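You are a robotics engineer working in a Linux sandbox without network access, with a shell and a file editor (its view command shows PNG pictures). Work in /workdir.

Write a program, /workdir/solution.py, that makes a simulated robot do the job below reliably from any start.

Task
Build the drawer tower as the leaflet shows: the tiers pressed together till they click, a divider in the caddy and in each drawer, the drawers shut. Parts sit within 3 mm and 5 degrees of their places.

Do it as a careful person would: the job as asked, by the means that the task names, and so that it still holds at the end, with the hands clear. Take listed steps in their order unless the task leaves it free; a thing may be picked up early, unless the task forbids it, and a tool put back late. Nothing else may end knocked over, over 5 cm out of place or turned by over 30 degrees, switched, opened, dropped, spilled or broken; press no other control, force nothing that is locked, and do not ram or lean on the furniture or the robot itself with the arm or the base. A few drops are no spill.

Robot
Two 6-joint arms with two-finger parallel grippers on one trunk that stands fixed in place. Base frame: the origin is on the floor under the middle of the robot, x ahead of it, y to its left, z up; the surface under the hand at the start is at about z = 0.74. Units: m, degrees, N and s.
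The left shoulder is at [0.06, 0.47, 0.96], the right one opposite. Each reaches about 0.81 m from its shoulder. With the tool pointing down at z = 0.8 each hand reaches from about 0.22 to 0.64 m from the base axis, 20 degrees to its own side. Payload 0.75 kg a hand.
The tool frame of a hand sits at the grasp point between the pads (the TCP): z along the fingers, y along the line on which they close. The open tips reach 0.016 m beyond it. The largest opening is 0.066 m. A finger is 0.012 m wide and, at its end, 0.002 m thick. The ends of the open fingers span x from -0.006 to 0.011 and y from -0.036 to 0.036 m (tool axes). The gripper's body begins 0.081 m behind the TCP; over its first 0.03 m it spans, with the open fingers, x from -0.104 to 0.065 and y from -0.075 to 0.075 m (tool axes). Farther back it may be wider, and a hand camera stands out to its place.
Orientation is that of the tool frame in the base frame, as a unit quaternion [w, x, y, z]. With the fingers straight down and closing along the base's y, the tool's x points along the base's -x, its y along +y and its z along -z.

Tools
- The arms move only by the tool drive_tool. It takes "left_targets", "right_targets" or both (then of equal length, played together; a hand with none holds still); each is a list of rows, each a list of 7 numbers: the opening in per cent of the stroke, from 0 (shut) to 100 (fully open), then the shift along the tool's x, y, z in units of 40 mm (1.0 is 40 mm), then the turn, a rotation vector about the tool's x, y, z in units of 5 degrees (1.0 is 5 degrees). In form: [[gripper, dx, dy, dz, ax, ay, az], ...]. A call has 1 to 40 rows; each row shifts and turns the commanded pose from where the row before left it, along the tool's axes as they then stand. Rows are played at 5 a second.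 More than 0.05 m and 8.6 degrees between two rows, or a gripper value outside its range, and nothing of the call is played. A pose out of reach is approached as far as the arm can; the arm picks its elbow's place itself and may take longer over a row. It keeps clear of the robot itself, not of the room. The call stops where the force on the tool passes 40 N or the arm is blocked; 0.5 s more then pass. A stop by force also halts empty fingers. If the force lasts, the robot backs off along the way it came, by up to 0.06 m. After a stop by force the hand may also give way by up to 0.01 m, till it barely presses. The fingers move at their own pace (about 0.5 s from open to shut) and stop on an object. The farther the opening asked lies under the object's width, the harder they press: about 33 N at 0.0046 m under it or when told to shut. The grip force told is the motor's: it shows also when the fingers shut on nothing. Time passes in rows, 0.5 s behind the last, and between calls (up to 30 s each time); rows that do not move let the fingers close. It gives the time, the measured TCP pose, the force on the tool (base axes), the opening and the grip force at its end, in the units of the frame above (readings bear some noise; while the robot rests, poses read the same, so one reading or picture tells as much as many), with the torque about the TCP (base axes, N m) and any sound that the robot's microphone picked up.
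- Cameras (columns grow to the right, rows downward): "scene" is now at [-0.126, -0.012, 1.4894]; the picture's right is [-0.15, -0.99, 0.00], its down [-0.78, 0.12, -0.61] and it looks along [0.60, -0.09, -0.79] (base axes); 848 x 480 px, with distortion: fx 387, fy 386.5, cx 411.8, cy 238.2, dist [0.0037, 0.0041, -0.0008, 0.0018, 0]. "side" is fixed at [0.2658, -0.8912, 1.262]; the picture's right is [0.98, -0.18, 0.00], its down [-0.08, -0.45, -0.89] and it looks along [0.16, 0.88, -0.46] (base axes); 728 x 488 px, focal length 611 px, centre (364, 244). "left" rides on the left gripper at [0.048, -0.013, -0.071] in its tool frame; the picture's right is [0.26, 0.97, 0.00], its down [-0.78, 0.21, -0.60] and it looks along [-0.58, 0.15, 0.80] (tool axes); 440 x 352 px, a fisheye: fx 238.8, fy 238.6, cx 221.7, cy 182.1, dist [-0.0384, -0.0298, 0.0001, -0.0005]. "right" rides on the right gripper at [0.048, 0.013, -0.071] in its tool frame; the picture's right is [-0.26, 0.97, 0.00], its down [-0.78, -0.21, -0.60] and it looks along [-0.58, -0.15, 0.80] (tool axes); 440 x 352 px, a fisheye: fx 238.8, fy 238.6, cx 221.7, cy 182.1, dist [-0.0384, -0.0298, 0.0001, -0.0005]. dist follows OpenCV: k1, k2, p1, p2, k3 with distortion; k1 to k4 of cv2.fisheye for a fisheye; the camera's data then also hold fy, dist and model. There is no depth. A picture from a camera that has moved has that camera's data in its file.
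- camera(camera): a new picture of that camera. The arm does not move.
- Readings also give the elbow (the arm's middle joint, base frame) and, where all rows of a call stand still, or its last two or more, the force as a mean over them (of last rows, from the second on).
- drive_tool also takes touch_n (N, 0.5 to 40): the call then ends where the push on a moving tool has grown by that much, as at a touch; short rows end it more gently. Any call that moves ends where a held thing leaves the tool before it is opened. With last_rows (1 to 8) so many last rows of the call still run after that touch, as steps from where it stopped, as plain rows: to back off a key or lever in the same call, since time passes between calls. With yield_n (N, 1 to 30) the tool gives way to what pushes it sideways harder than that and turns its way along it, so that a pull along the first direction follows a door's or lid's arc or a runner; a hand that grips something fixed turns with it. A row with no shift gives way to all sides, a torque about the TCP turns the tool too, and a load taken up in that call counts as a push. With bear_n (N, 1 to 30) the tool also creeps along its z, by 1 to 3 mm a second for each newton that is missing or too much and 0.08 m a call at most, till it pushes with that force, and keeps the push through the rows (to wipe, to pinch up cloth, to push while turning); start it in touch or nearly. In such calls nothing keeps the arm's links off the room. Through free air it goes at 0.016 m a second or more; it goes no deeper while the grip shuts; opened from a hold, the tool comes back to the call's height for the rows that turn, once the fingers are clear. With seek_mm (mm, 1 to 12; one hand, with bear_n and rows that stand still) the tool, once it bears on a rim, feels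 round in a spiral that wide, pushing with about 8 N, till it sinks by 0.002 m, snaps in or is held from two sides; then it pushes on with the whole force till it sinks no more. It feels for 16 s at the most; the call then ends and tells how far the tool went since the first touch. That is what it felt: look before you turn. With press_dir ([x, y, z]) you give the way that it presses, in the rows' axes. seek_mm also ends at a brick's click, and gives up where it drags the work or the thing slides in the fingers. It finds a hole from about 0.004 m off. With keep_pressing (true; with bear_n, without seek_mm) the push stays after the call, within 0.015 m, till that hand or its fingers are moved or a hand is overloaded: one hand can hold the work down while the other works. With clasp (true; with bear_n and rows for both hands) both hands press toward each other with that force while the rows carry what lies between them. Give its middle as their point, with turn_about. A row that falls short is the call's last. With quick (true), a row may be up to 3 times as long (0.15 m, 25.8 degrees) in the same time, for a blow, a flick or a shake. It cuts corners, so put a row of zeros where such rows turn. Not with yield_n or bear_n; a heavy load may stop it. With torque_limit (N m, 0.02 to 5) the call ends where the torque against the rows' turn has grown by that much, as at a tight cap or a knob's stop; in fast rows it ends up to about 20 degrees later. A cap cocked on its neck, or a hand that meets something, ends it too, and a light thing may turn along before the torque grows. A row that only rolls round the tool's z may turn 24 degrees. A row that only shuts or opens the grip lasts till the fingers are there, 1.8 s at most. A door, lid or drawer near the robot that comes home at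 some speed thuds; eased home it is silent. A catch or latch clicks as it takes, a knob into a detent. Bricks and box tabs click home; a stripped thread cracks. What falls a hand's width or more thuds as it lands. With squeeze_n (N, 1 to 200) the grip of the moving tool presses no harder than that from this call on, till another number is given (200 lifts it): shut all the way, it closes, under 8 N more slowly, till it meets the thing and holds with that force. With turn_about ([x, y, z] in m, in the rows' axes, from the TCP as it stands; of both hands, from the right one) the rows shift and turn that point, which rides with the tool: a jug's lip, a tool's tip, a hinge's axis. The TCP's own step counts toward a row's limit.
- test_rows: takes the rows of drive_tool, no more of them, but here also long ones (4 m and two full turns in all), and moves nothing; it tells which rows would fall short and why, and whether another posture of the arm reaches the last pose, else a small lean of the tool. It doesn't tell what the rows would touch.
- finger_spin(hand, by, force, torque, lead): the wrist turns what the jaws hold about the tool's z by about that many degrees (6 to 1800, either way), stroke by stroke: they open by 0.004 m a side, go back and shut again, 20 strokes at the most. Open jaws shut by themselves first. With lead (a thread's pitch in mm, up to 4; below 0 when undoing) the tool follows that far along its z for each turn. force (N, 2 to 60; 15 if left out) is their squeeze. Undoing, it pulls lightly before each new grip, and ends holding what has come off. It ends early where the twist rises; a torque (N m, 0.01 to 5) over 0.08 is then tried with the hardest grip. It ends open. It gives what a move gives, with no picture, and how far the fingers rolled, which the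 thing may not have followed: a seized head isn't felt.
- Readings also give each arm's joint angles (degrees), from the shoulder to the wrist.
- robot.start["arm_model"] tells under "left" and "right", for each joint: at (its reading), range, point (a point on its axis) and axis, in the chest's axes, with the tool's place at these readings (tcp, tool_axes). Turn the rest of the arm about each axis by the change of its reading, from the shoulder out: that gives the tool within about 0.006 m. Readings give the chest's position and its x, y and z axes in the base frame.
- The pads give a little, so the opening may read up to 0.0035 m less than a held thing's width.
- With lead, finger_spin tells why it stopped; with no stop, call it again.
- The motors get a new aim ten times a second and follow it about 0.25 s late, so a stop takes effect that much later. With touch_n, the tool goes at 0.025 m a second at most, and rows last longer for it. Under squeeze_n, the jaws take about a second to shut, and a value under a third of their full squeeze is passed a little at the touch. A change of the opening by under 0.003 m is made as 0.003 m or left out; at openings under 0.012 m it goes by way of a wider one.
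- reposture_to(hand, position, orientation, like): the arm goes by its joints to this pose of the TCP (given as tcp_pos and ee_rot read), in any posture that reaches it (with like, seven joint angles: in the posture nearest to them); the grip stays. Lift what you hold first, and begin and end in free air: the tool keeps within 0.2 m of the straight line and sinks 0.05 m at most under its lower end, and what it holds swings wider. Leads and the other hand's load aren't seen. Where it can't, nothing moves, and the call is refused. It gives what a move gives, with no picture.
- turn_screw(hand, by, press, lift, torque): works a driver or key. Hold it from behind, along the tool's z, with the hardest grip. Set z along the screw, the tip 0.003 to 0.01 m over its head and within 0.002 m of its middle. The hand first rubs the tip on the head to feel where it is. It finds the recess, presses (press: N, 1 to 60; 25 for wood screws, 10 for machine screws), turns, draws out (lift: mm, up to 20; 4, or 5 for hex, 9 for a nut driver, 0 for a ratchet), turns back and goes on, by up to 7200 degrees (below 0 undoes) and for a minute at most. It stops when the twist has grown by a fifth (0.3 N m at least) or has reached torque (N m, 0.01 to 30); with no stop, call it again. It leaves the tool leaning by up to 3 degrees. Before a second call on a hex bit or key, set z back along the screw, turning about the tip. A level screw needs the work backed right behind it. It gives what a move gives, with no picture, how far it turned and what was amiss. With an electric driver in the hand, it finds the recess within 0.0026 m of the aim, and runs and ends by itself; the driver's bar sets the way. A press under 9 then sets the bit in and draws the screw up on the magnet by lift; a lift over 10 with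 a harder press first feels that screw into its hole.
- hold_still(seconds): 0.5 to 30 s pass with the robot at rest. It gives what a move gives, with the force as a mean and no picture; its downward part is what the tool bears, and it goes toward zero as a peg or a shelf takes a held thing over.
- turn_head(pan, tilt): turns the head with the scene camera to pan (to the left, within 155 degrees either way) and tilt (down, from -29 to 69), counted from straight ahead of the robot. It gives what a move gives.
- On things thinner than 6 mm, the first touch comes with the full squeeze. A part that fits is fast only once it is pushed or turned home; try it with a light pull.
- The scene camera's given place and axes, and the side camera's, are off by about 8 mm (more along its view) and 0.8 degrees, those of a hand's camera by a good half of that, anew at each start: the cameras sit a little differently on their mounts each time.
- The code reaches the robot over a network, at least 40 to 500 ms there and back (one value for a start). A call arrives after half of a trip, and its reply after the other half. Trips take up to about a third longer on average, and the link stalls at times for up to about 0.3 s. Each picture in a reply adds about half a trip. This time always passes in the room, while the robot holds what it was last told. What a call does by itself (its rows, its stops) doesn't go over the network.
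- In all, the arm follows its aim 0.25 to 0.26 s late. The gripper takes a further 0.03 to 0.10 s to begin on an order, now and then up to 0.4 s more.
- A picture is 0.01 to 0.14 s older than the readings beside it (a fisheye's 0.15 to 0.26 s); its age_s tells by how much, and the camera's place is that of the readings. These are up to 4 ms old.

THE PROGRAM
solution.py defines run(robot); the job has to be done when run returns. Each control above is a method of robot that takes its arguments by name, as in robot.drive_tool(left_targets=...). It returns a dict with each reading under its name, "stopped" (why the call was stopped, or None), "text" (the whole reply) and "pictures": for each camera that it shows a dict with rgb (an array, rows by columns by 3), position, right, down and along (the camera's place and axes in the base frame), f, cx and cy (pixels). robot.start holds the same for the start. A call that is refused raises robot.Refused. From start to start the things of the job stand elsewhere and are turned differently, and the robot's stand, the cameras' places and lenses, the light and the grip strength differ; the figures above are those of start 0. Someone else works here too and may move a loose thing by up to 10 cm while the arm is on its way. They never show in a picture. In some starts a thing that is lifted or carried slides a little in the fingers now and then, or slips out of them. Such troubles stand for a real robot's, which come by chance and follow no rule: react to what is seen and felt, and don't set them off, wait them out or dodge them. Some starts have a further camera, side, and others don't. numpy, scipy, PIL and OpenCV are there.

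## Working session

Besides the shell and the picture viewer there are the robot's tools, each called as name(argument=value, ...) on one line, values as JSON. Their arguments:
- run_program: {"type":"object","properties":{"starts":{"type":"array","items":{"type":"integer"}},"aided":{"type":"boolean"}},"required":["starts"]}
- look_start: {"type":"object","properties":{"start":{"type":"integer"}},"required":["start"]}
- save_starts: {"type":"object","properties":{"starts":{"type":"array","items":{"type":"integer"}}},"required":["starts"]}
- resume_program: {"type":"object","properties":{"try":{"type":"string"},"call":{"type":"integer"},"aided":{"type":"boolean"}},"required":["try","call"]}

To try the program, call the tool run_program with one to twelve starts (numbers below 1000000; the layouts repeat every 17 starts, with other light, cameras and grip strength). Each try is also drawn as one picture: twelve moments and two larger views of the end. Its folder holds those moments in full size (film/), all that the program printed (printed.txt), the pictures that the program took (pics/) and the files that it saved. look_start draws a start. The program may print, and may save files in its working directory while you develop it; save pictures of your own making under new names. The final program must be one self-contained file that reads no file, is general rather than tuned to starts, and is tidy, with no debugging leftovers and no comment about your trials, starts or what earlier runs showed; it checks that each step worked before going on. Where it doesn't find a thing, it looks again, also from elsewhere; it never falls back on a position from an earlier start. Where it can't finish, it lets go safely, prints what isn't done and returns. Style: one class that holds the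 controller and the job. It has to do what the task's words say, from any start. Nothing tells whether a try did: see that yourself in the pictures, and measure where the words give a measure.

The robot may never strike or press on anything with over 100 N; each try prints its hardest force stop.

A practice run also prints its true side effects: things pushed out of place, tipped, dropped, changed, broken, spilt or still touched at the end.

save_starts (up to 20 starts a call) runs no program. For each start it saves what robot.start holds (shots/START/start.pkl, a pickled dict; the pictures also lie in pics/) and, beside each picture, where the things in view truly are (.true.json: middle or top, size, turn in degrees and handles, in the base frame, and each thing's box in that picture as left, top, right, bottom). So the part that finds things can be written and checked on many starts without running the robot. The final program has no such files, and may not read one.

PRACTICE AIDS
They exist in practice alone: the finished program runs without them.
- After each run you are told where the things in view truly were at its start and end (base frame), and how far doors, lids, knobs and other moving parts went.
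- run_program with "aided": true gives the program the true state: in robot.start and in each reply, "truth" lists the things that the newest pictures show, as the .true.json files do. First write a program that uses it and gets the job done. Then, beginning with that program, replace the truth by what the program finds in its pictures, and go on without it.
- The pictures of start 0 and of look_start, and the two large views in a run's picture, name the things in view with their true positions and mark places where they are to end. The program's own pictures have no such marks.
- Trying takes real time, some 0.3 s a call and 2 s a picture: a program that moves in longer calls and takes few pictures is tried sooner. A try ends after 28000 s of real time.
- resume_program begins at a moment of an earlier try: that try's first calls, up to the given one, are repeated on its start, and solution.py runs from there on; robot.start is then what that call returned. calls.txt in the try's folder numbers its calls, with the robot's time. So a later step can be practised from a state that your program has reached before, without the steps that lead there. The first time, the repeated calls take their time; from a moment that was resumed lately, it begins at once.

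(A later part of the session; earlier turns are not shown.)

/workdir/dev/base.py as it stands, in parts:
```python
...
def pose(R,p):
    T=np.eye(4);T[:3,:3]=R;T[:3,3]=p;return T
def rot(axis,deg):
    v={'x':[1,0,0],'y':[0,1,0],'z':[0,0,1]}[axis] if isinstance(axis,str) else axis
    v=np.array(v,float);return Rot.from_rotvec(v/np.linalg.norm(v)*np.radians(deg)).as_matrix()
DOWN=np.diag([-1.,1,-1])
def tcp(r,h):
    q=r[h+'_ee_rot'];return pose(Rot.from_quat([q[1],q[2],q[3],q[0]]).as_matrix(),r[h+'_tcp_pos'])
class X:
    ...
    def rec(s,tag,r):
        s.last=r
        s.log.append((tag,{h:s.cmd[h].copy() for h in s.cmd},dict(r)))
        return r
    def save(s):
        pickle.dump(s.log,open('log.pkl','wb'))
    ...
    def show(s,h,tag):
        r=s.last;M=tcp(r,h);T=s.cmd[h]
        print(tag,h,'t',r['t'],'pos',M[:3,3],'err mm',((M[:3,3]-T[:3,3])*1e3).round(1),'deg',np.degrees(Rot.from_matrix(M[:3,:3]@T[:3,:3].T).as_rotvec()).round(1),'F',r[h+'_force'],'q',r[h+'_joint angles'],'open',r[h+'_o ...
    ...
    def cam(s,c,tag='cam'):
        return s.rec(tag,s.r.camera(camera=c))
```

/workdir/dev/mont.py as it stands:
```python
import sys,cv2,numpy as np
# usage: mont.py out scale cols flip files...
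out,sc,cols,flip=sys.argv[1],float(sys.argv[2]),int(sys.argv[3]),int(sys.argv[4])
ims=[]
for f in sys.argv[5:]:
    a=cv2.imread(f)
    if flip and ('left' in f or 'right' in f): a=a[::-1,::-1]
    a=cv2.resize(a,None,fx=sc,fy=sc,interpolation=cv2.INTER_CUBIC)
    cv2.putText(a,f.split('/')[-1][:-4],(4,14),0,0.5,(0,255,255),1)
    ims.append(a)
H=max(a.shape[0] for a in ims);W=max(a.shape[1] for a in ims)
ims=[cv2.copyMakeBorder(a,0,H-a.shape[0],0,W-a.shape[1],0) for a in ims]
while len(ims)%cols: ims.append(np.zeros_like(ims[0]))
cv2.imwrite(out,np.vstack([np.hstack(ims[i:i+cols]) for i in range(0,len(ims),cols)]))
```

View /workdir/tmp/a.png

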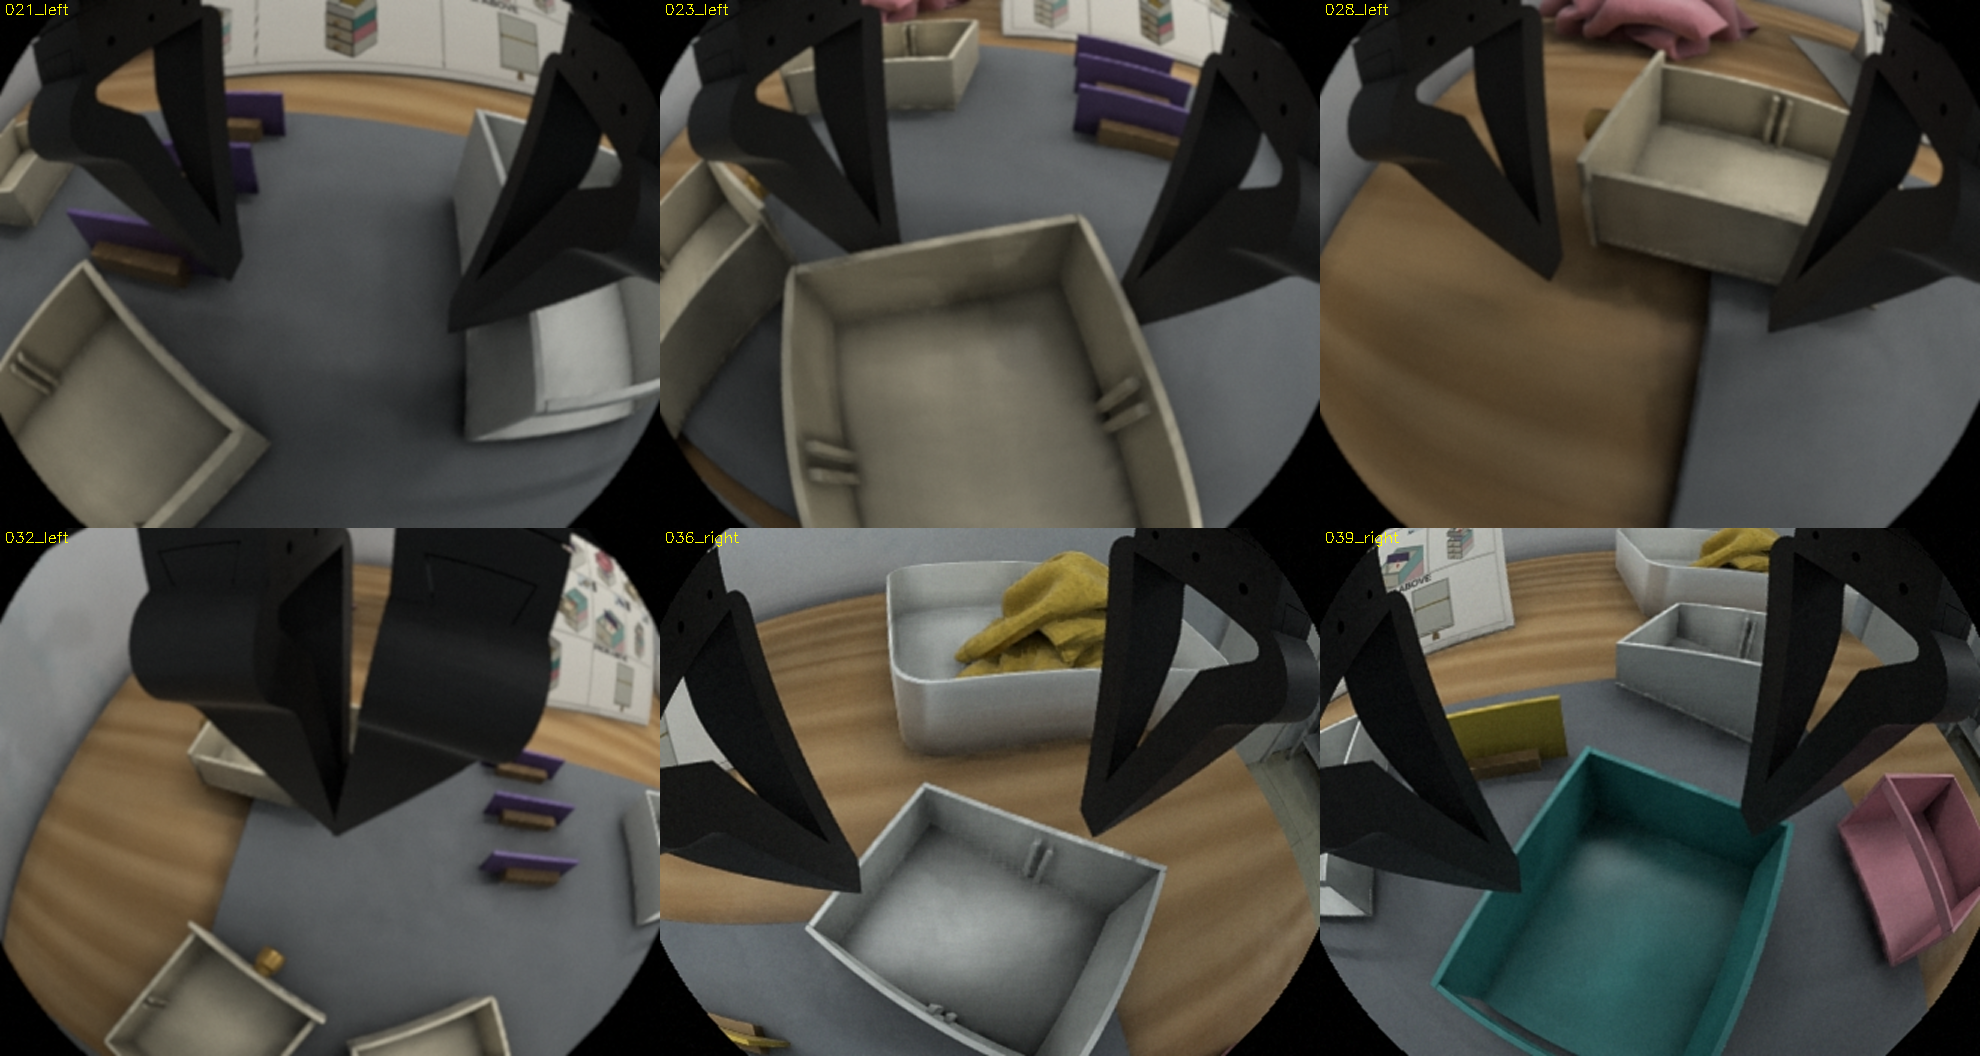

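```bash
cd /workdir
cat >> dev/base.py <<'E'
SH={'left':np.array([0.06,0.47,0.96]),'right':np.array([0.06,-0.47,0.96])}
L1=np.hypot(.3,.06);A1=np.arctan2(.06,.3);L2=.3;L3=.1997
def Rz(a):c,s=np.cos(a),np.sin(a);return np.array([[c,-s,0],[s,c,0],[0,0,1]])
def Ry(a):c,s=np.cos(a),np.sin(a);return np.array([[c,0,s],[0,1,0],[-s,0,c]])
def Rx(a):c,s=np.cos(a),np.sin(a);return np.array([[1,0,0],[0,c,-s],[0,s,c]])
TOOL=np.array([[0,0,1.],[0,1,0],[-1,0,0]])
def fk(h,q):
    """q in radians, right-handed convention for both arms"""
    R=Rz(q[0])@Ry(q[1]);p=SH[h]+R@[.06,0,.3]
    R=R@Ry(q[2]-np.pi/2);p=p+R@[L2,0,0]
    R=R@Rx(q[3])@Ry(q[4])@Rx(q[5]);return pose(R@TOOL,p+R@[L3,0,0])
def ik(h,T):
    w=T[:3,3]-L3*T[:3,2]-SH[h];r=np.hypot(w[0],w[1]);d=np.linalg.norm(w)
    c=(d*d-L1*L1-L2*L2)/(2*L1*L2)
    if abs(c)>1:return None
    b=np.arccos(c);q0=np.arctan2(w[1],w[0]);q1=np.arctan2(r,w[2])-np.arctan2(L2*np.sin(b),L1+L2*c)-A1;q2=b+A1
    M=(Rz(q0)@Ry(q1+q2-np.pi/2)).T@T[:3,:3]@TOOL.T
    return np.array([q0,q1,q2,np.arctan2(M[1,0],-M[2,0]),np.arccos(np.clip(M[0,0],-1,1)),np.arctan2(M[0,1],M[0,2])])
def jr(r,h):
    q=np.array(r[h+'_joint angles'])[[0,1,3,4,5,6]]
    return np.radians(q*([-1,1,1,-1,1,-1] if h=='left' else 1))
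E
python3 - <<'E'
import sys;sys.path.insert(0,'dev')
from base import *
import cv2
L=pickle.load(open('runs/002_start16/log.pkl','rb'))
for tag,c,r in L[:12]:
    if 't' in r:
        for h in('left','right'):
            print(h,np.degrees(ik(h,tcp(r,h))-jr(r,h)).round(2),((fk(h,jr(r,h))-tcp(r,h))[:3,3]*1e3).round(2))
for i in range(17):
    s=pickle.load(open(f'shots/{i}/start.pkl','rb'))
    o=[]
    for c in('left','right','scene'):
        p=s['pictures'][c];g=p['rgb'].astype(np.float32).mean(2)
        a=cv2.GaussianBlur(g,(0,0),.6);b=cv2.GaussianBlur(g,(0,0),2)
        ga=np.hypot(cv2.Sobel(a,5,1,0),cv2.Sobel(a,5,0,1));gb=np.hypot(cv2.Sobel(b,5,1,0),cv2.Sobel(b,5,0,1))
        o.append(f"{c} sharp {np.percentile(ga,99)/np.percentile(gb,99):.2f} noise {np.median(abs(g-cv2.GaussianBlur(g,(0,0),1.5))):.2f} mean {g.mean():.0f} f {p['f']} {p['rgb'].shape[:2]}")
    print(i,' | '.join(o))
E
```

```text
left [ 0.02 -0.05  0.15  0.02 -0.03  0.03] [ 0.49 -0.39  0.52]
right [-0.02 -0.13  0.08  0.01 -0.06  0.03] [ 0.13  0.25 -0.35]
left [ 0.02 -0.05  0.15  0.02 -0.03  0.03] [ 0.49 -0.39  0.52]
right [-0.   -0.15  0.15  0.01 -0.1   0.04] [ 0.33  0.25 -0.15]
left [ 0.02 -0.05  0.15  0.02 -0.03  0.03] [ 0.49 -0.39  0.52]
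right [-0.   -0.15  0.15  0.01 -0.1   0.04] [ 0.33  0.25 -0.15]
left [ 0.   -0.07  0.08  0.07  0.04 -0.07] [ 0.23 -0.44 -0.23]
right [-0.04 -0.09  0.08  0.08 -0.   -0.02] [ 0.33  0.25 -0.15]
left [-0.09 -0.01  0.02  0.09  0.09 -0.16] [ 0.35  0.3  -0.13]
right [-0.04 -0.09  0.08  0.08 -0.   -0.02] [ 0.33  0.25 -0.15]
left [-0.08  0.01 -0.11  0.07  0.12 -0.08] [ 0.29  0.47 -0.68]
right [-0.04 -0.09  0.08  0.08 -0.    0.1 ] [ 0.33  0.25 -0.15]
left [-0.03 -0.1   0.09  0.01  0.07 -0.05] [ 0.48 -0.11 -0.5 ]
right [-0.04 -0.09  0.08  0.08 -0.   -0.02] [ 0.33  0.25 -0.15]
left [ 0.06 -0.08  0.09 -0.02 -0.01 -0.06] [-0.29 -0.55 -0.34]
right [-0.06 -0.1   0.09  0.08 -0.01  0.09] [ 0.33  0.35 -0.15]
0 left sharp 1.88 noise 0.73 mean 77 f 238.8 (352, 440) | right sharp 2.27 noise 1.76 mean 83 f 238.8 (352, 440) | scene sharp 2.33 noise 0.60 mean 88 f 387.0 (480, 848)
1 left sharp 1.69 noise 1.02 mean 73 f 238.8 (352, 440) | right sharp 2.07 noise 0.82 mean 72 f 238.8 (352, 440) | scene sharp 1.89 noise 1.17 mean 57 f 406.9 (480, 848)
2 left sharp 2.01 noise 1.70 mean 83 f 238.8 (352, 440) | right sharp 1.73 noise 1.34 mean 85 f 238.8 (352, 440) | scene sharp 1.95 noise 1.60 mean 81 f 366.7 (480, 848)
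3 left sharp 1.97 noise 0.95 mean 73 f 238.8 (352, 440) | right sharp 2.07 noise 1.97 mean 103 f 238.8 (352, 440) | scene sharp 2.01 noise 0.72 mean 86 f 330.6 (480, 848)
4 left sharp 1.94 noise 1.49 mean 74 f 238.8 (352, 440) | right sharp 2.00 noise 1.18 mean 81 f 238.8 (352, 440) | scene sharp 2.01 noise 1.17 mean 99 f 301.3 (480, 848)
5 left sharp 2.00 noise 0.78 mean 66 f 238.8 (352, 440) | right sharp 2.01 noise 1.85 mean 75 f 238.8 (352, 440) | scene sharp 2.17 noise 1.62 mean 78 f 381.5 (480, 848)
6 left sharp 2.03 noise 0.70 mean 79 f 238.8 (352, 440) | right sharp 1.84 noise 0.78 mean 77 f 238.8 (352, 440) | scene sharp 1.92 noise 1.56 mean 69 f 354.4 (480, 848)
7 left sharp 1.99 noise 0.67 mean 62 f 238.8 (352, 440) | right sharp 1.85 noise 1.00 mean 81 f 238.8 (352, 440) | scene sharp 2.04 noise 1.46 mean 52 f 344.5 (480, 848)
8 left sharp 1.78 noise 0.90 mean 85 f 238.8 (352, 440) | right sharp 1.66 noise 0.88 mean 104 f 238.8 (352, 440) | scene sharp 2.02 noise 0.97 mean 104 f 352.9 (480, 848)
9 left sharp 1.88 noise 1.29 mean 78 f 238.8 (352, 440) | right sharp 1.74 noise 1.62 mean 79 f 238.8 (352, 440) | scene sharp 1.89 noise 1.69 mean 73 f 384.5 (480, 848)
10 left sharp 1.88 noise 1.31 mean 75 f 238.8 (352, 440) | right sharp 2.03 noise 1.24 mean 83 f 238.8 (352, 440) | scene sharp 1.84 noise 1.37 mean 79 f 292.8 (480, 848)
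11 left sharp 1.66 noise 0.93 mean 67 f 238.8 (352, 440) | right sharp 1.92 noise 1.83 mean 76 f 238.8 (352, 440) | scene sharp 1.91 noise 0.79 mean 63 f 385.8 (480, 848)
12 left sharp 1.89 noise 0.93 mean 85 f 238.8 (352, 440) | right sharp 1.78 noise 1.93 mean 100 f 238.8 (352, 440) | scene sharp 1.88 noise 0.68 mean 102 f 311.5 (480, 848)
13 left sharp 1.66 noise 1.53 mean 74 f 238.8 (352, 440) | right sharp 1.74 noise 2.01 mean 103 f 238.8 (352, 440) | scene sharp 1.88 noise 0.95 mean 98 f 330.0 (480, 848)
14 left sharp 2.12 noise 1.06 mean 69 f 238.8 (352, 440) | right sharp 1.67 noise 1.19 mean 78 f 238.8 (352, 440) | scene sharp 1.84 noise 0.98 mean 73 f 359.8 (480, 848)
15 left sharp 1.93 noise 0.85 mean 80 f 238.8 (352, 440) | right sharp 1.99 noise 1.89 mean 77 f 238.8 (352, 440) | scene sharp 2.07 noise 1.06 mean 66 f 301.9 (480, 848)
16 left sharp 1.63 noise 0.84 mean 80 f 238.8 (352, 440) | right sharp 2.02 noise 1.32 mean 81 f 238.8 (352, 440) | scene sharp 2.10 noise 0.61 mean 94 f 292.8 (480, 848)
```

```bash
cd /workdir && cat >> dev/base.py <<'E'
LO=np.radians([-170,-100,24,-170,12,-170]);HI=np.radians([170,66,170,170,120,170])
def ok(q):return q is not None and (q>LO).all() and (q<HI).all()
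CAM={}
for h,sg in(('left',-1),('right',1)):
    a=np.array([-.58,-.15*sg,.80]);a/=np.linalg.norm(a);r=np.array([-.26*sg,.97,0]);r-=a*(a@r);r/=np.linalg.norm(r)
    CAM[h]=pose(np.c_[r,np.cross(a,r),a],[.048,.013*sg,-.071])
BODY=np.array([[x,y,z,1] for x in(-.104,.065) for y in(-.075,.075) for z in(-.081,-.12)]+[[0,y,.016,1] for y in(-.036,.036)]+[[.065,0,-.06,1]]).T
def low(T):return (T@BODY)[2].min()
def jpath(x,h,T,step=.025,ang=6):
    q0=ik(h,x.cmd[h]);q1=ik(h,T);assert ok(q1),q1
    n=1
    while True:
        P=[fk(h,q0+(q1-q0)*i/n) for i in range(n+1)]
        if all(np.linalg.norm(a[:3,3]-b[:3,3])<step and Rot.from_matrix(a[:3,:3].T@b[:3,:3]).magnitude()<np.radians(ang) for a,b in zip(P,P[1:])):return P
        n+=1
def play(x,h,P,tail=0,tag='play',**kw):
    rows=[[float(v) for v in[x.g[h],*(a[:3,:3].T@(b[:3,3]-a[:3,3])/.04),*(np.degrees(Rot.from_matrix(a[:3,:3].T@b[:3,:3]).as_rotvec())/5)]] for a,b in zip(P,P[1:])]+[[x.g[h],0,0,0,0,0,0]]*tail
    for i in range(0,len(rows),40):
        r=x.r.drive_tool(**{h+'_targets':rows[i:i+40]},**kw)
        if (r['stopped'] and 'touch_n' not in kw) or 'out of reach' in r['text']:
            print(r['text']);x.rec(tag,r);raise RuntimeError('stopped')
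    x.cmd[h]=P[-1].copy();x.rec(tag,r);x.show(h,tag);return r
def jmove(x,h,T,floor=.85,**kw):
    for up in (0,.03,.06,.1):
        P=jpath(x,h,T);n=len(P)-1
        P=[pose(p[:3,:3],p[:3,3]+[0,0,up*np.sin(np.pi*i/n)**.5 if 0<i<n else 0]) for i,p in enumerate(P)]
        if min(low(p) for p in P)>=min(floor,low(P[0]),low(P[-1]))-.003 and all(ok(ik(h,p)) for p in P) and all(np.linalg.norm(a[:3,3]-b[:3,3])<.049 for a,b in zip(P,P[1:])):
            return play(x,h,P,**kw)
    print('no path');return None
def view(h,P,az,el,d,roll=0,off=14):
    """camera looks at P along azimuth az, el below the horizon"""
    v=rot('z',az)@rot('y',el)@[1,0,0];r=rot('z',az)@[0,1,0]
    R=np.c_[r,np.cross(v,r),v]@rot('z',roll)@rot('x',-off)
    return pose(R,np.array(P)-d*v)@np.linalg.inv(CAM[h])
E
cat > dev/e2.py <<'E'
def run(robot):
    x=X(robot)
    t0=time.time()
    try:
        jmove(x,'left',pose(DOWN,[0.35,0.45,1.02]))
        for name,P in (('teal',[.36,-.165,.78]),('caddy',[.483,-.411,.79]),('yellow',[.486,-.19,.775]),('white',[.474,-.029,.78]),('drawer',[.388,.112,.775])):
            for az in (-100,-45,0,45,90,135,180):
                for el in (75,45):
                    for d in (.15,.17,.19,.21):
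                        T=view('right',P,az,el,d)
                        if low(T)>(.845 if name=='caddy' else .835) and ok(ik('right',T)) and T[0,3]>.22:
                            if jmove(x,'right',T,tag=f'{name} {az} {el} {d}'): x.cam('right',name)
                            break
    finally:
        x.save();print(time.time()-t0)
E
cat dev/base.py dev/e2.py > solution.py; cat > dev/dry.py <<'E'
import sys,pickle,numpy as np
sys.path.insert(0,'/workdir');import os;os.chdir('/workdir/tmp')
import solution
class R:
    start=pickle.load(open(f'/workdir/shots/{sys.argv[1]}/start.pkl','rb'))
    def drive_tool(s,**k):return s.start
    def camera(s,**k):print('CAM');return s.start
solution.run(R())
E
python3 dev/dry.py 0 | cut -c1-30 | grep -v CAM | tr '\n' ';'
```

```text
play left t 0.0 pos [0.3588 0.;teal -100 75 0.17 right t 0.0 ;teal -100 45 0.19 right t 0.0 ;teal -45 75 0.17 right t 0.0 p;teal -45 45 0.19 right t 0.0 p;teal 0 75 0.17 right t 0.0 pos;teal 0 45 0.19 right t 0.0 pos;teal 45 75 0.17 right t 0.0 po;teal 45 45 0.19 right t 0.0 po;teal 90 75 0.17 right t 0.0 po;teal 90 45 0.19 right t 0.0 po;teal 135 75 0.17 right t 0.0 p;teal 135 45 0.19 right t 0.0 p;teal 180 75 0.17 right t 0.0 p;teal 180 45 0.19 right t 0.0 p;caddy -100 75 0.17 right t 0.0;caddy -100 45 0.19 right t 0.0;caddy -45 75 0.17 right t 0.0 ;caddy -45 45 0.19 right t 0.0 ;caddy 0 75 0.17 right t 0.0 po;caddy 0 45 0.19 right t 0.0 po;caddy 45 75 0.17 right t 0.0 p;caddy 45 45 0.19 right t 0.0 p;caddy 90 75 0.17 right t 0.0 p;caddy 90 45 0.19 right t 0.0 p;caddy 135 75 0.17 right t 0.0 ;caddy 135 45 0.19 right t 0.0 ;yellow -100 75 0.17 right t 0.;yellow -45 75 0.17 right t 0.0;yellow -45 45 0.19 right t 0.0;yellow 0 75 0.17 right t 0.0 p;yellow 0 45 0.19 right t 0.0 p;yellow 45 75 0.17 right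 t 0.0 ;yellow 45 45 0.19 right t 0.0 ;yellow 90 75 0.17 right t 0.0 ;yellow 90 45 0.19 right t 0.0 ;yellow 135 75 0.17 right t 0.0;yellow 135 45 0.19 right t 0.0;yellow 180 75 0.17 right t 0.0;white -100 75 0.17 right t 0.0;white 0 45 0.19 right t 0.0 po;white 45 45 0.19 right t 0.0 p;white 90 45 0.19 right t 0.0 p;white 180 75 0.17 right t 0.0 ;drawer 45 45 0.19 right t 0.0 ;drawer 90 45 0.19 right t 0.0 ;0.39814233779907227;
```

run_program(starts=[0], aided=true)

```text
start 0: the program ran to its end; ended at 161 s after 93 calls; force stops 0; side effects: none; picture: runs/003_start0/film.png
truly, at the start (base frame, m): small cream drawer middle [0.388, 0.112, 0.773], turned 83.0 degrees; low purple divider middle [0.501, 0.124, 0.767], turned -102.0 degrees; small cream drawer middle [0.435, 0.315, 0.773], turned 81.0 degrees; low purple divider middle [0.548, 0.114, 0.767], turned -102.0 degrees; small cream drawer middle [0.578, 0.276, 0.773], turned 172.0 degrees; low purple divider middle [0.595, 0.104, 0.767], turned -102.0 degrees; tall yellow divider middle [0.486, -0.19, 0.776], turned -102.0 degrees; pink casing middle [0.319, -0.362, 0.778], turned -40.0 degrees; teal casing middle [0.36, -0.165, 0.778], turned 60.0 degrees; white brush caddy middle [0.483, -0.411, 0.786], turned -19.0 degrees; grey work board middle [0.43, -0.02, 0.752], turned -102.0 degrees; white casing middle [0.474, -0.029, 0.778], turned -102.0 degrees
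truly, at the end (base frame, m): small cream drawer middle [0.388, 0.112, 0.773], turned 83.0 degrees; low purple divider middle [0.501, 0.124, 0.767], turned -102.0 degrees; small cream drawer middle [0.435, 0.315, 0.773], turned 81.0 degrees; low purple divider middle [0.548, 0.114, 0.767], turned -102.0 degrees; small cream drawer middle [0.578, 0.276, 0.773], turned 172.0 degrees; low purple divider middle [0.595, 0.104, 0.767], turned -102.0 degrees; tall yellow divider middle [0.486, -0.19, 0.776], turned -102.0 degrees; pink casing middle [0.319, -0.362, 0.778], turned -40.0 degrees; teal casing middle [0.36, -0.165, 0.778], turned 60.0 degrees; white brush caddy middle [0.483, -0.411, 0.786], turned -19.0 degrees; grey work board middle [0.43, -0.02, 0.752], turned -102.0 degrees; white casing middle [0.474, -0.029, 0.778], turned -102.0 degrees; drawer tower leaflet middle [0.785, -0.062, 0.873], turned -108.0 degrees
.2, 17.4, 0.0, 111.0, 11.5, 31.9, -39.4] open 0.0659 0.0 stop None []
yellow 90 75 0.17 right t 114.0 pos [ 0.4852 -0.1947  0.8644] err mm [-1.4 -0.3  2.3] deg [ 0.6  0.3 -0.5] F [-9.9, -6.9, 0.5] q [35.2, 39.1, 0.0, 68.8, -6.0, 76.4, -67.6] open 0.0659 0.1 stop None []
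yellow 90 45 0.19 right t 116.3 pos [ 0.4865 -0.2501  0.855 ] err mm [-0.1  1.4 -7.4] deg [0.  1.3 0.1] F [11.7, 3.8, -4.1] q [18.6, 28.8, 0.0, 92.3, 26.1, 55.5, -100.5] open 0.0659 0.1 stop None []
yellow 135 75 0.17 right t 119.5 pos [ 0.4857 -0.191   0.8644] err mm [-3.8  1.7  2.3] deg [ 0.5  0.7 -0.3] F [-9.5, -6.3, 0.8] q [36.0, 35.8, 0.0, 74.9, -7.5, 68.3, -110.9] open 0.0659 0.2 stop None []
yellow 135 45 0.19 right t 121.8 pos [ 0.5293 -0.2327  0.8641] err mm [-0.6  0.4  1.7] deg [ 0.1  0.  -0.2] F [-15.9, -6.3, -0.1] q [19.3, 47.5, 0.0, 55.9, 20.2, 86.5, -133.4] open 0.0659 0.1 stop None []
yellow 180 75 0.17 right t 125.0 pos [ 0.489  -0.1878  0.8533] err mm [-1.4  1.6 -8.8] deg [-0.2  1.4 -0.1] F [12.5, 8.6, -3.0] q [34.8, 34.7, 0.0, 79.0, -4.2, 60.8, -158.1] open 0.0659 0.1 stop None []
white -100 75 0.17 right t 136.5 pos [ 0.4747 -0.0246  0.8697] err mm [ 0.5 -0.   2.6] deg [ 0.  -0.1  0.4] F [-10.1, -9.7, -0.2] q [45.5, 58.1, 0.0, 31.9, 4.7, 83.6, 130.0] open 0.0659 0.0 stop None []
white 0 45 0.19 right t 141.5 pos [ 0.4119 -0.0295  0.8561] err mm [ -0.6   0.1 -11.3] deg [-0.9  0.9 -0.3] F [10.2, 15.6, -3.9] q [57.9, 41.4, 0.0, 68.7, -21.3, 60.9, 52.2] open 0.0659 0.1 stop None []
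white 45 45 0.19 right t 144.5 pos [ 0.4288 -0.072   0.8606] err mm [-2.1  0.9 -6.8] deg [-0.7  0.6 -0.1] F [9.1, 10.5, -4.4] q [47.6, 30.9, 0.0, 87.0, -1.9, 40.9, -10.9] open 0.0659 0.1 stop None []
white 90 45 0.19 right t 147.5 pos [ 0.4721 -0.0923  0.8702] err mm [-2.5 -1.8  2.8] deg [0.  0.1 0.2] F [-8.2, -7.1, 1.4] q [36.3, 37.6, 0.0, 73.2, 21.1, 57.4, -78.3] open 0.0659 0.1 stop None []
white 180 75 0.17 right t 152.3 pos [ 0.4784 -0.0283  0.8701] err mm [-0.   0.1  3. ] deg [ 0.3  0.6 -0.4] F [-12.4, -14.2, 0.2] q [48.2, 60.5, 0.0, 27.2, -5.1, 87.1, -146.3] open 0.0659 0.0 stop None []
drawer 45 45 0.19 right t 158.3 pos [0.3469 0.0647 0.8492] err mm [  2.   -3.4 -13.2] deg [-1.3  0.5  0.1] F [8.6, 18.9, -3.5] q [64.2, 45.2, 0.0, 63.0, -9.3, 52.6, 8.6] open 0.0659 0.0 stop None []
drawer 90 45 0.19 right t 161.0 pos [0.3898 0.0514 0.87  ] err mm [1.2 0.9 7.6] deg [ 0.5 -0.6  0.1] F [-0.1, 1.2, 3.2] q [53.6, 46.9, 0.0, 56.0, 14.7, 59.0, -56.9] open 0.0659 0.0 stop None []
199.04457449913025
```

```bash
cd /workdir && P=runs/003_start0/pics; ls $P/*_right.png | tr '\n' ' ' | sed 's#runs/003_start0/pics/##g;s#_right.png##g'; F=($(ls $P/*_right.png)); python3 dev/mont.py tmp/a.png 1.4 3 1 ${F[2]} ${F[3]} ${F[4]} ${F[6]} ${F[8]} ${F[10]} ${F[16]} ${F[18]} ${F[19]} ${F[20]} ${F[24]} ${F[26]}
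```

```text
000 004 006 009 011 014 016 019 021 024 026 029 031 034 036 040 042 045 047 050 052 055 057 060 062 065 067 070 072 075 077 080 082 085 087 089 092 094 097 101 104 106 108 111 113 116 
```

View /workdir/tmp/a.png

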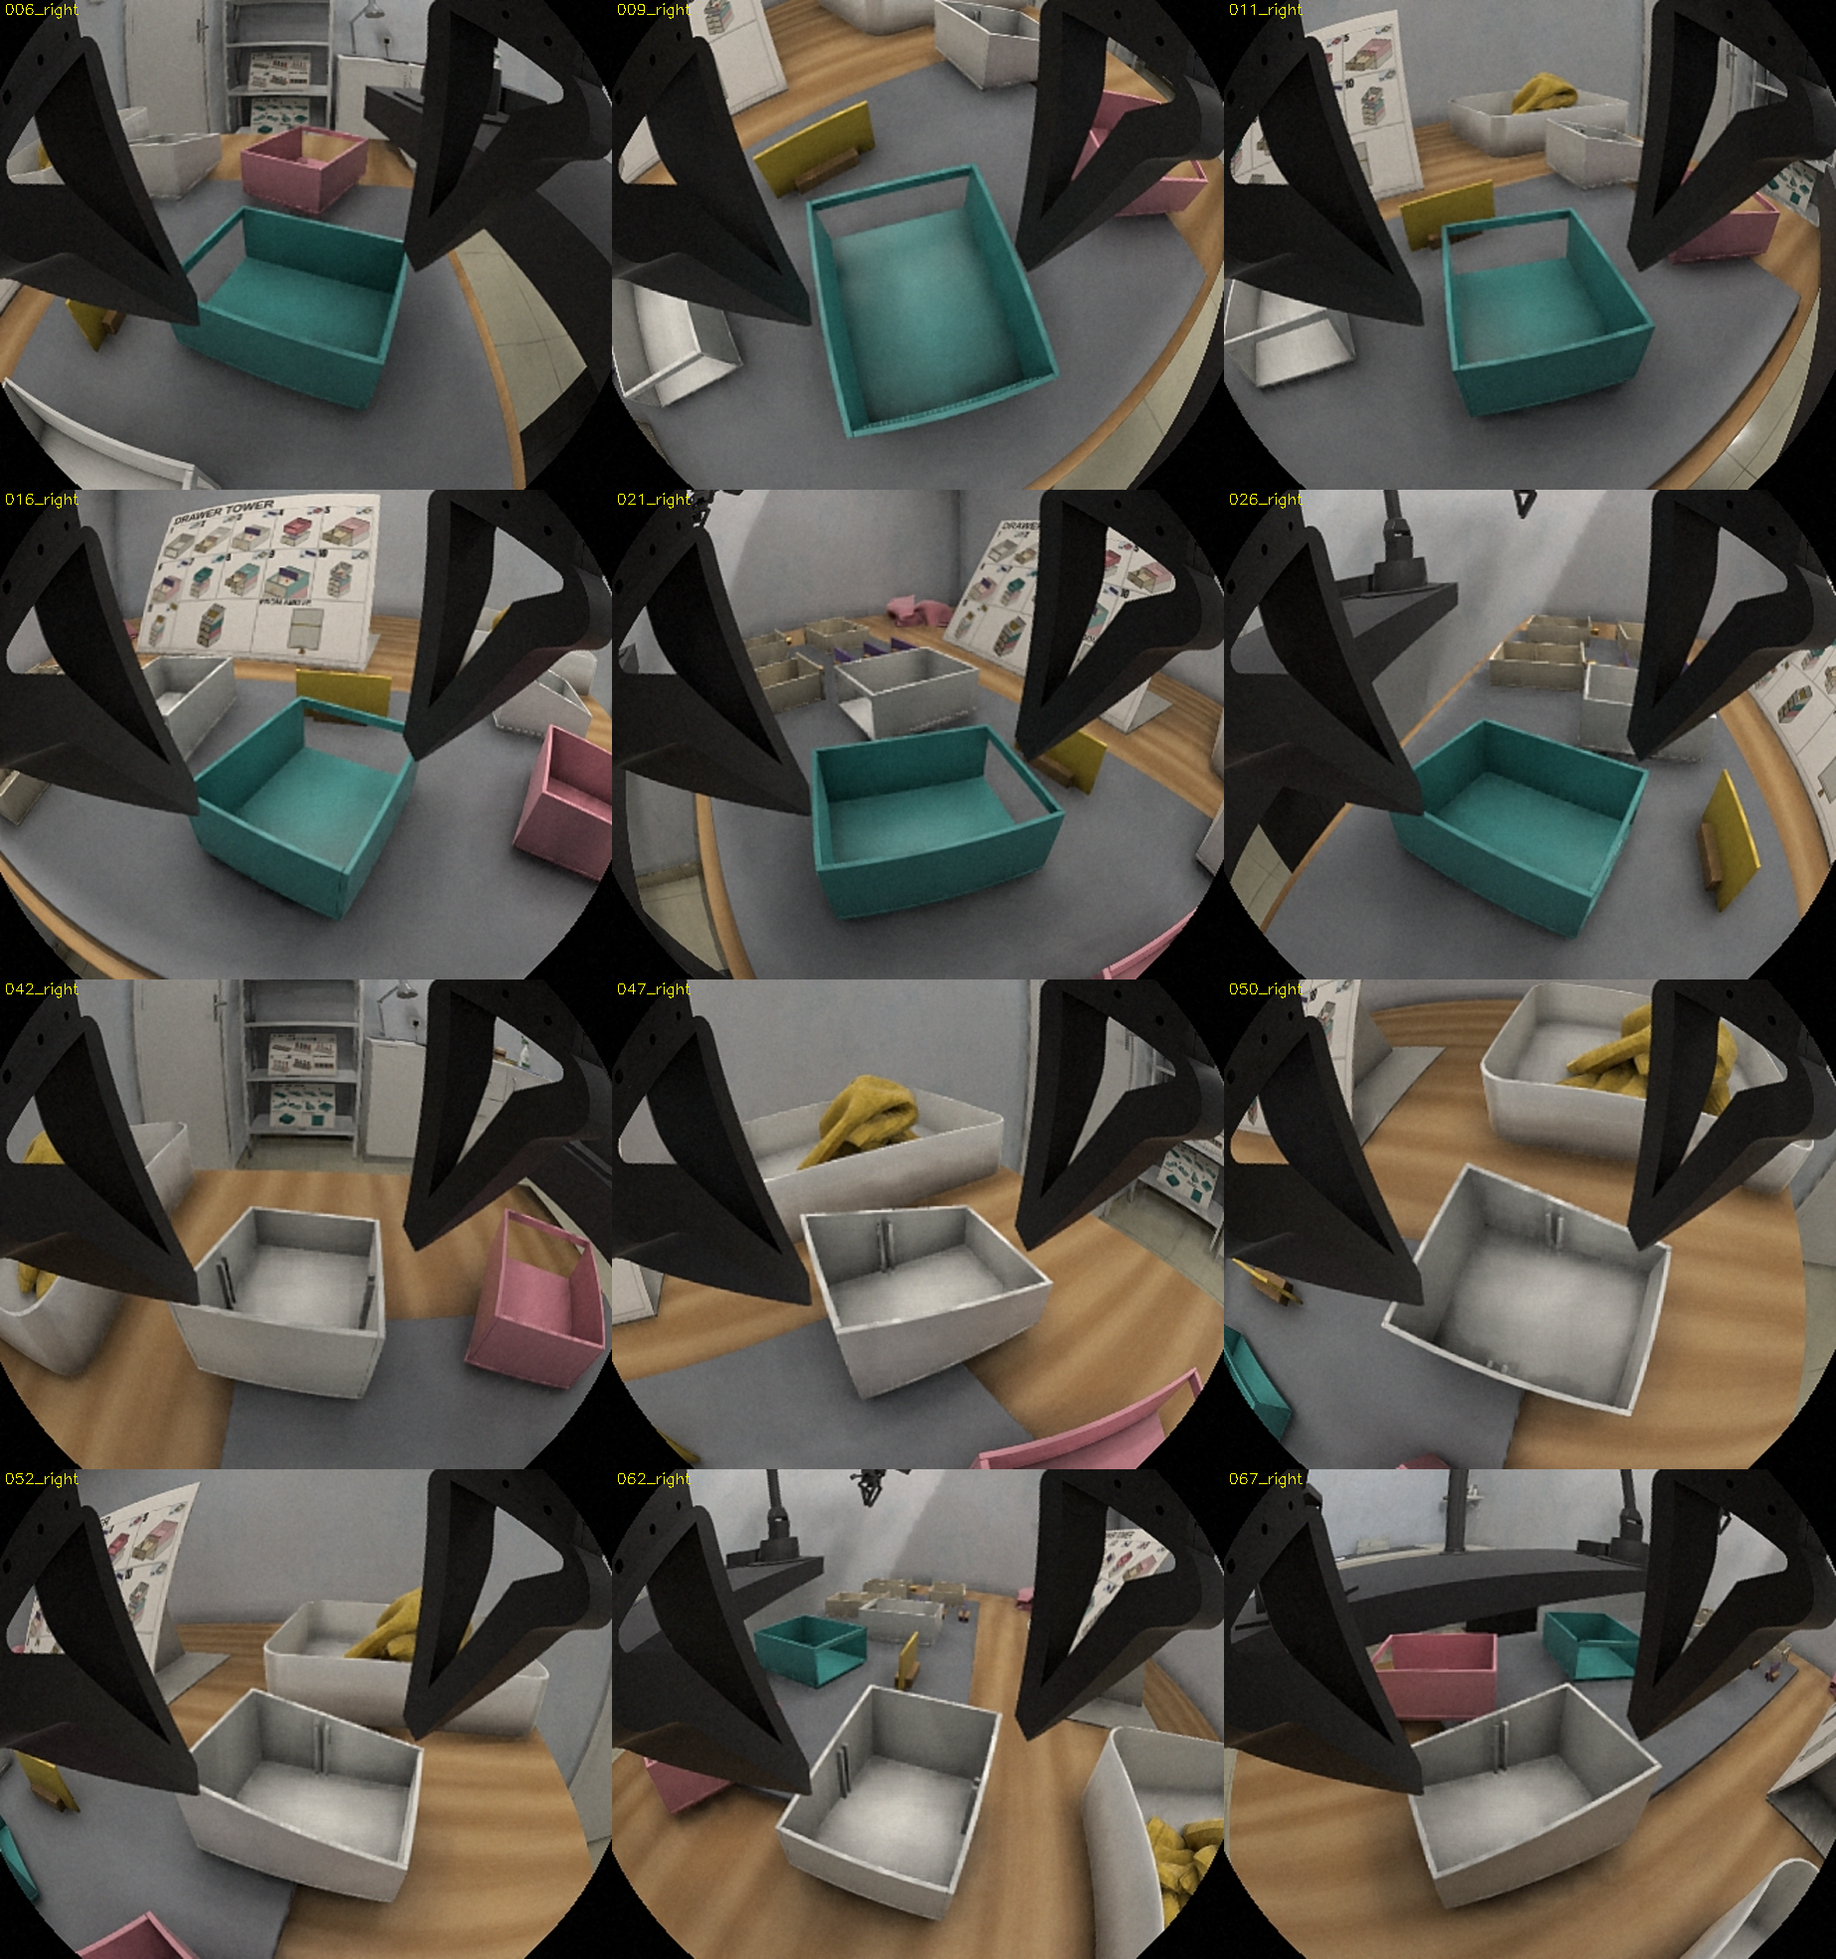

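```bash
cd /workdir && python3 - <<'E'
import cv2,numpy as np
P='runs/003_start0/pics/'
def crop(n,x0,y0,w=200,h=160,s=3):
    a=cv2.imread(P+n+'_right.png')[::-1,::-1]
    return cv2.resize(a[y0:y0+h,x0:x0+w],None,fx=s,fy=s,interpolation=cv2.INTER_CUBIC)
cv2.imwrite('tmp/a.png',np.vstack([np.hstack([crop('113',125,150),crop('116',125,150),crop('104',125,150)]),np.hstack([crop('106',125,150),crop('077',125,150),crop('087',125,150)])]))
E
```

```text
(no output)
```

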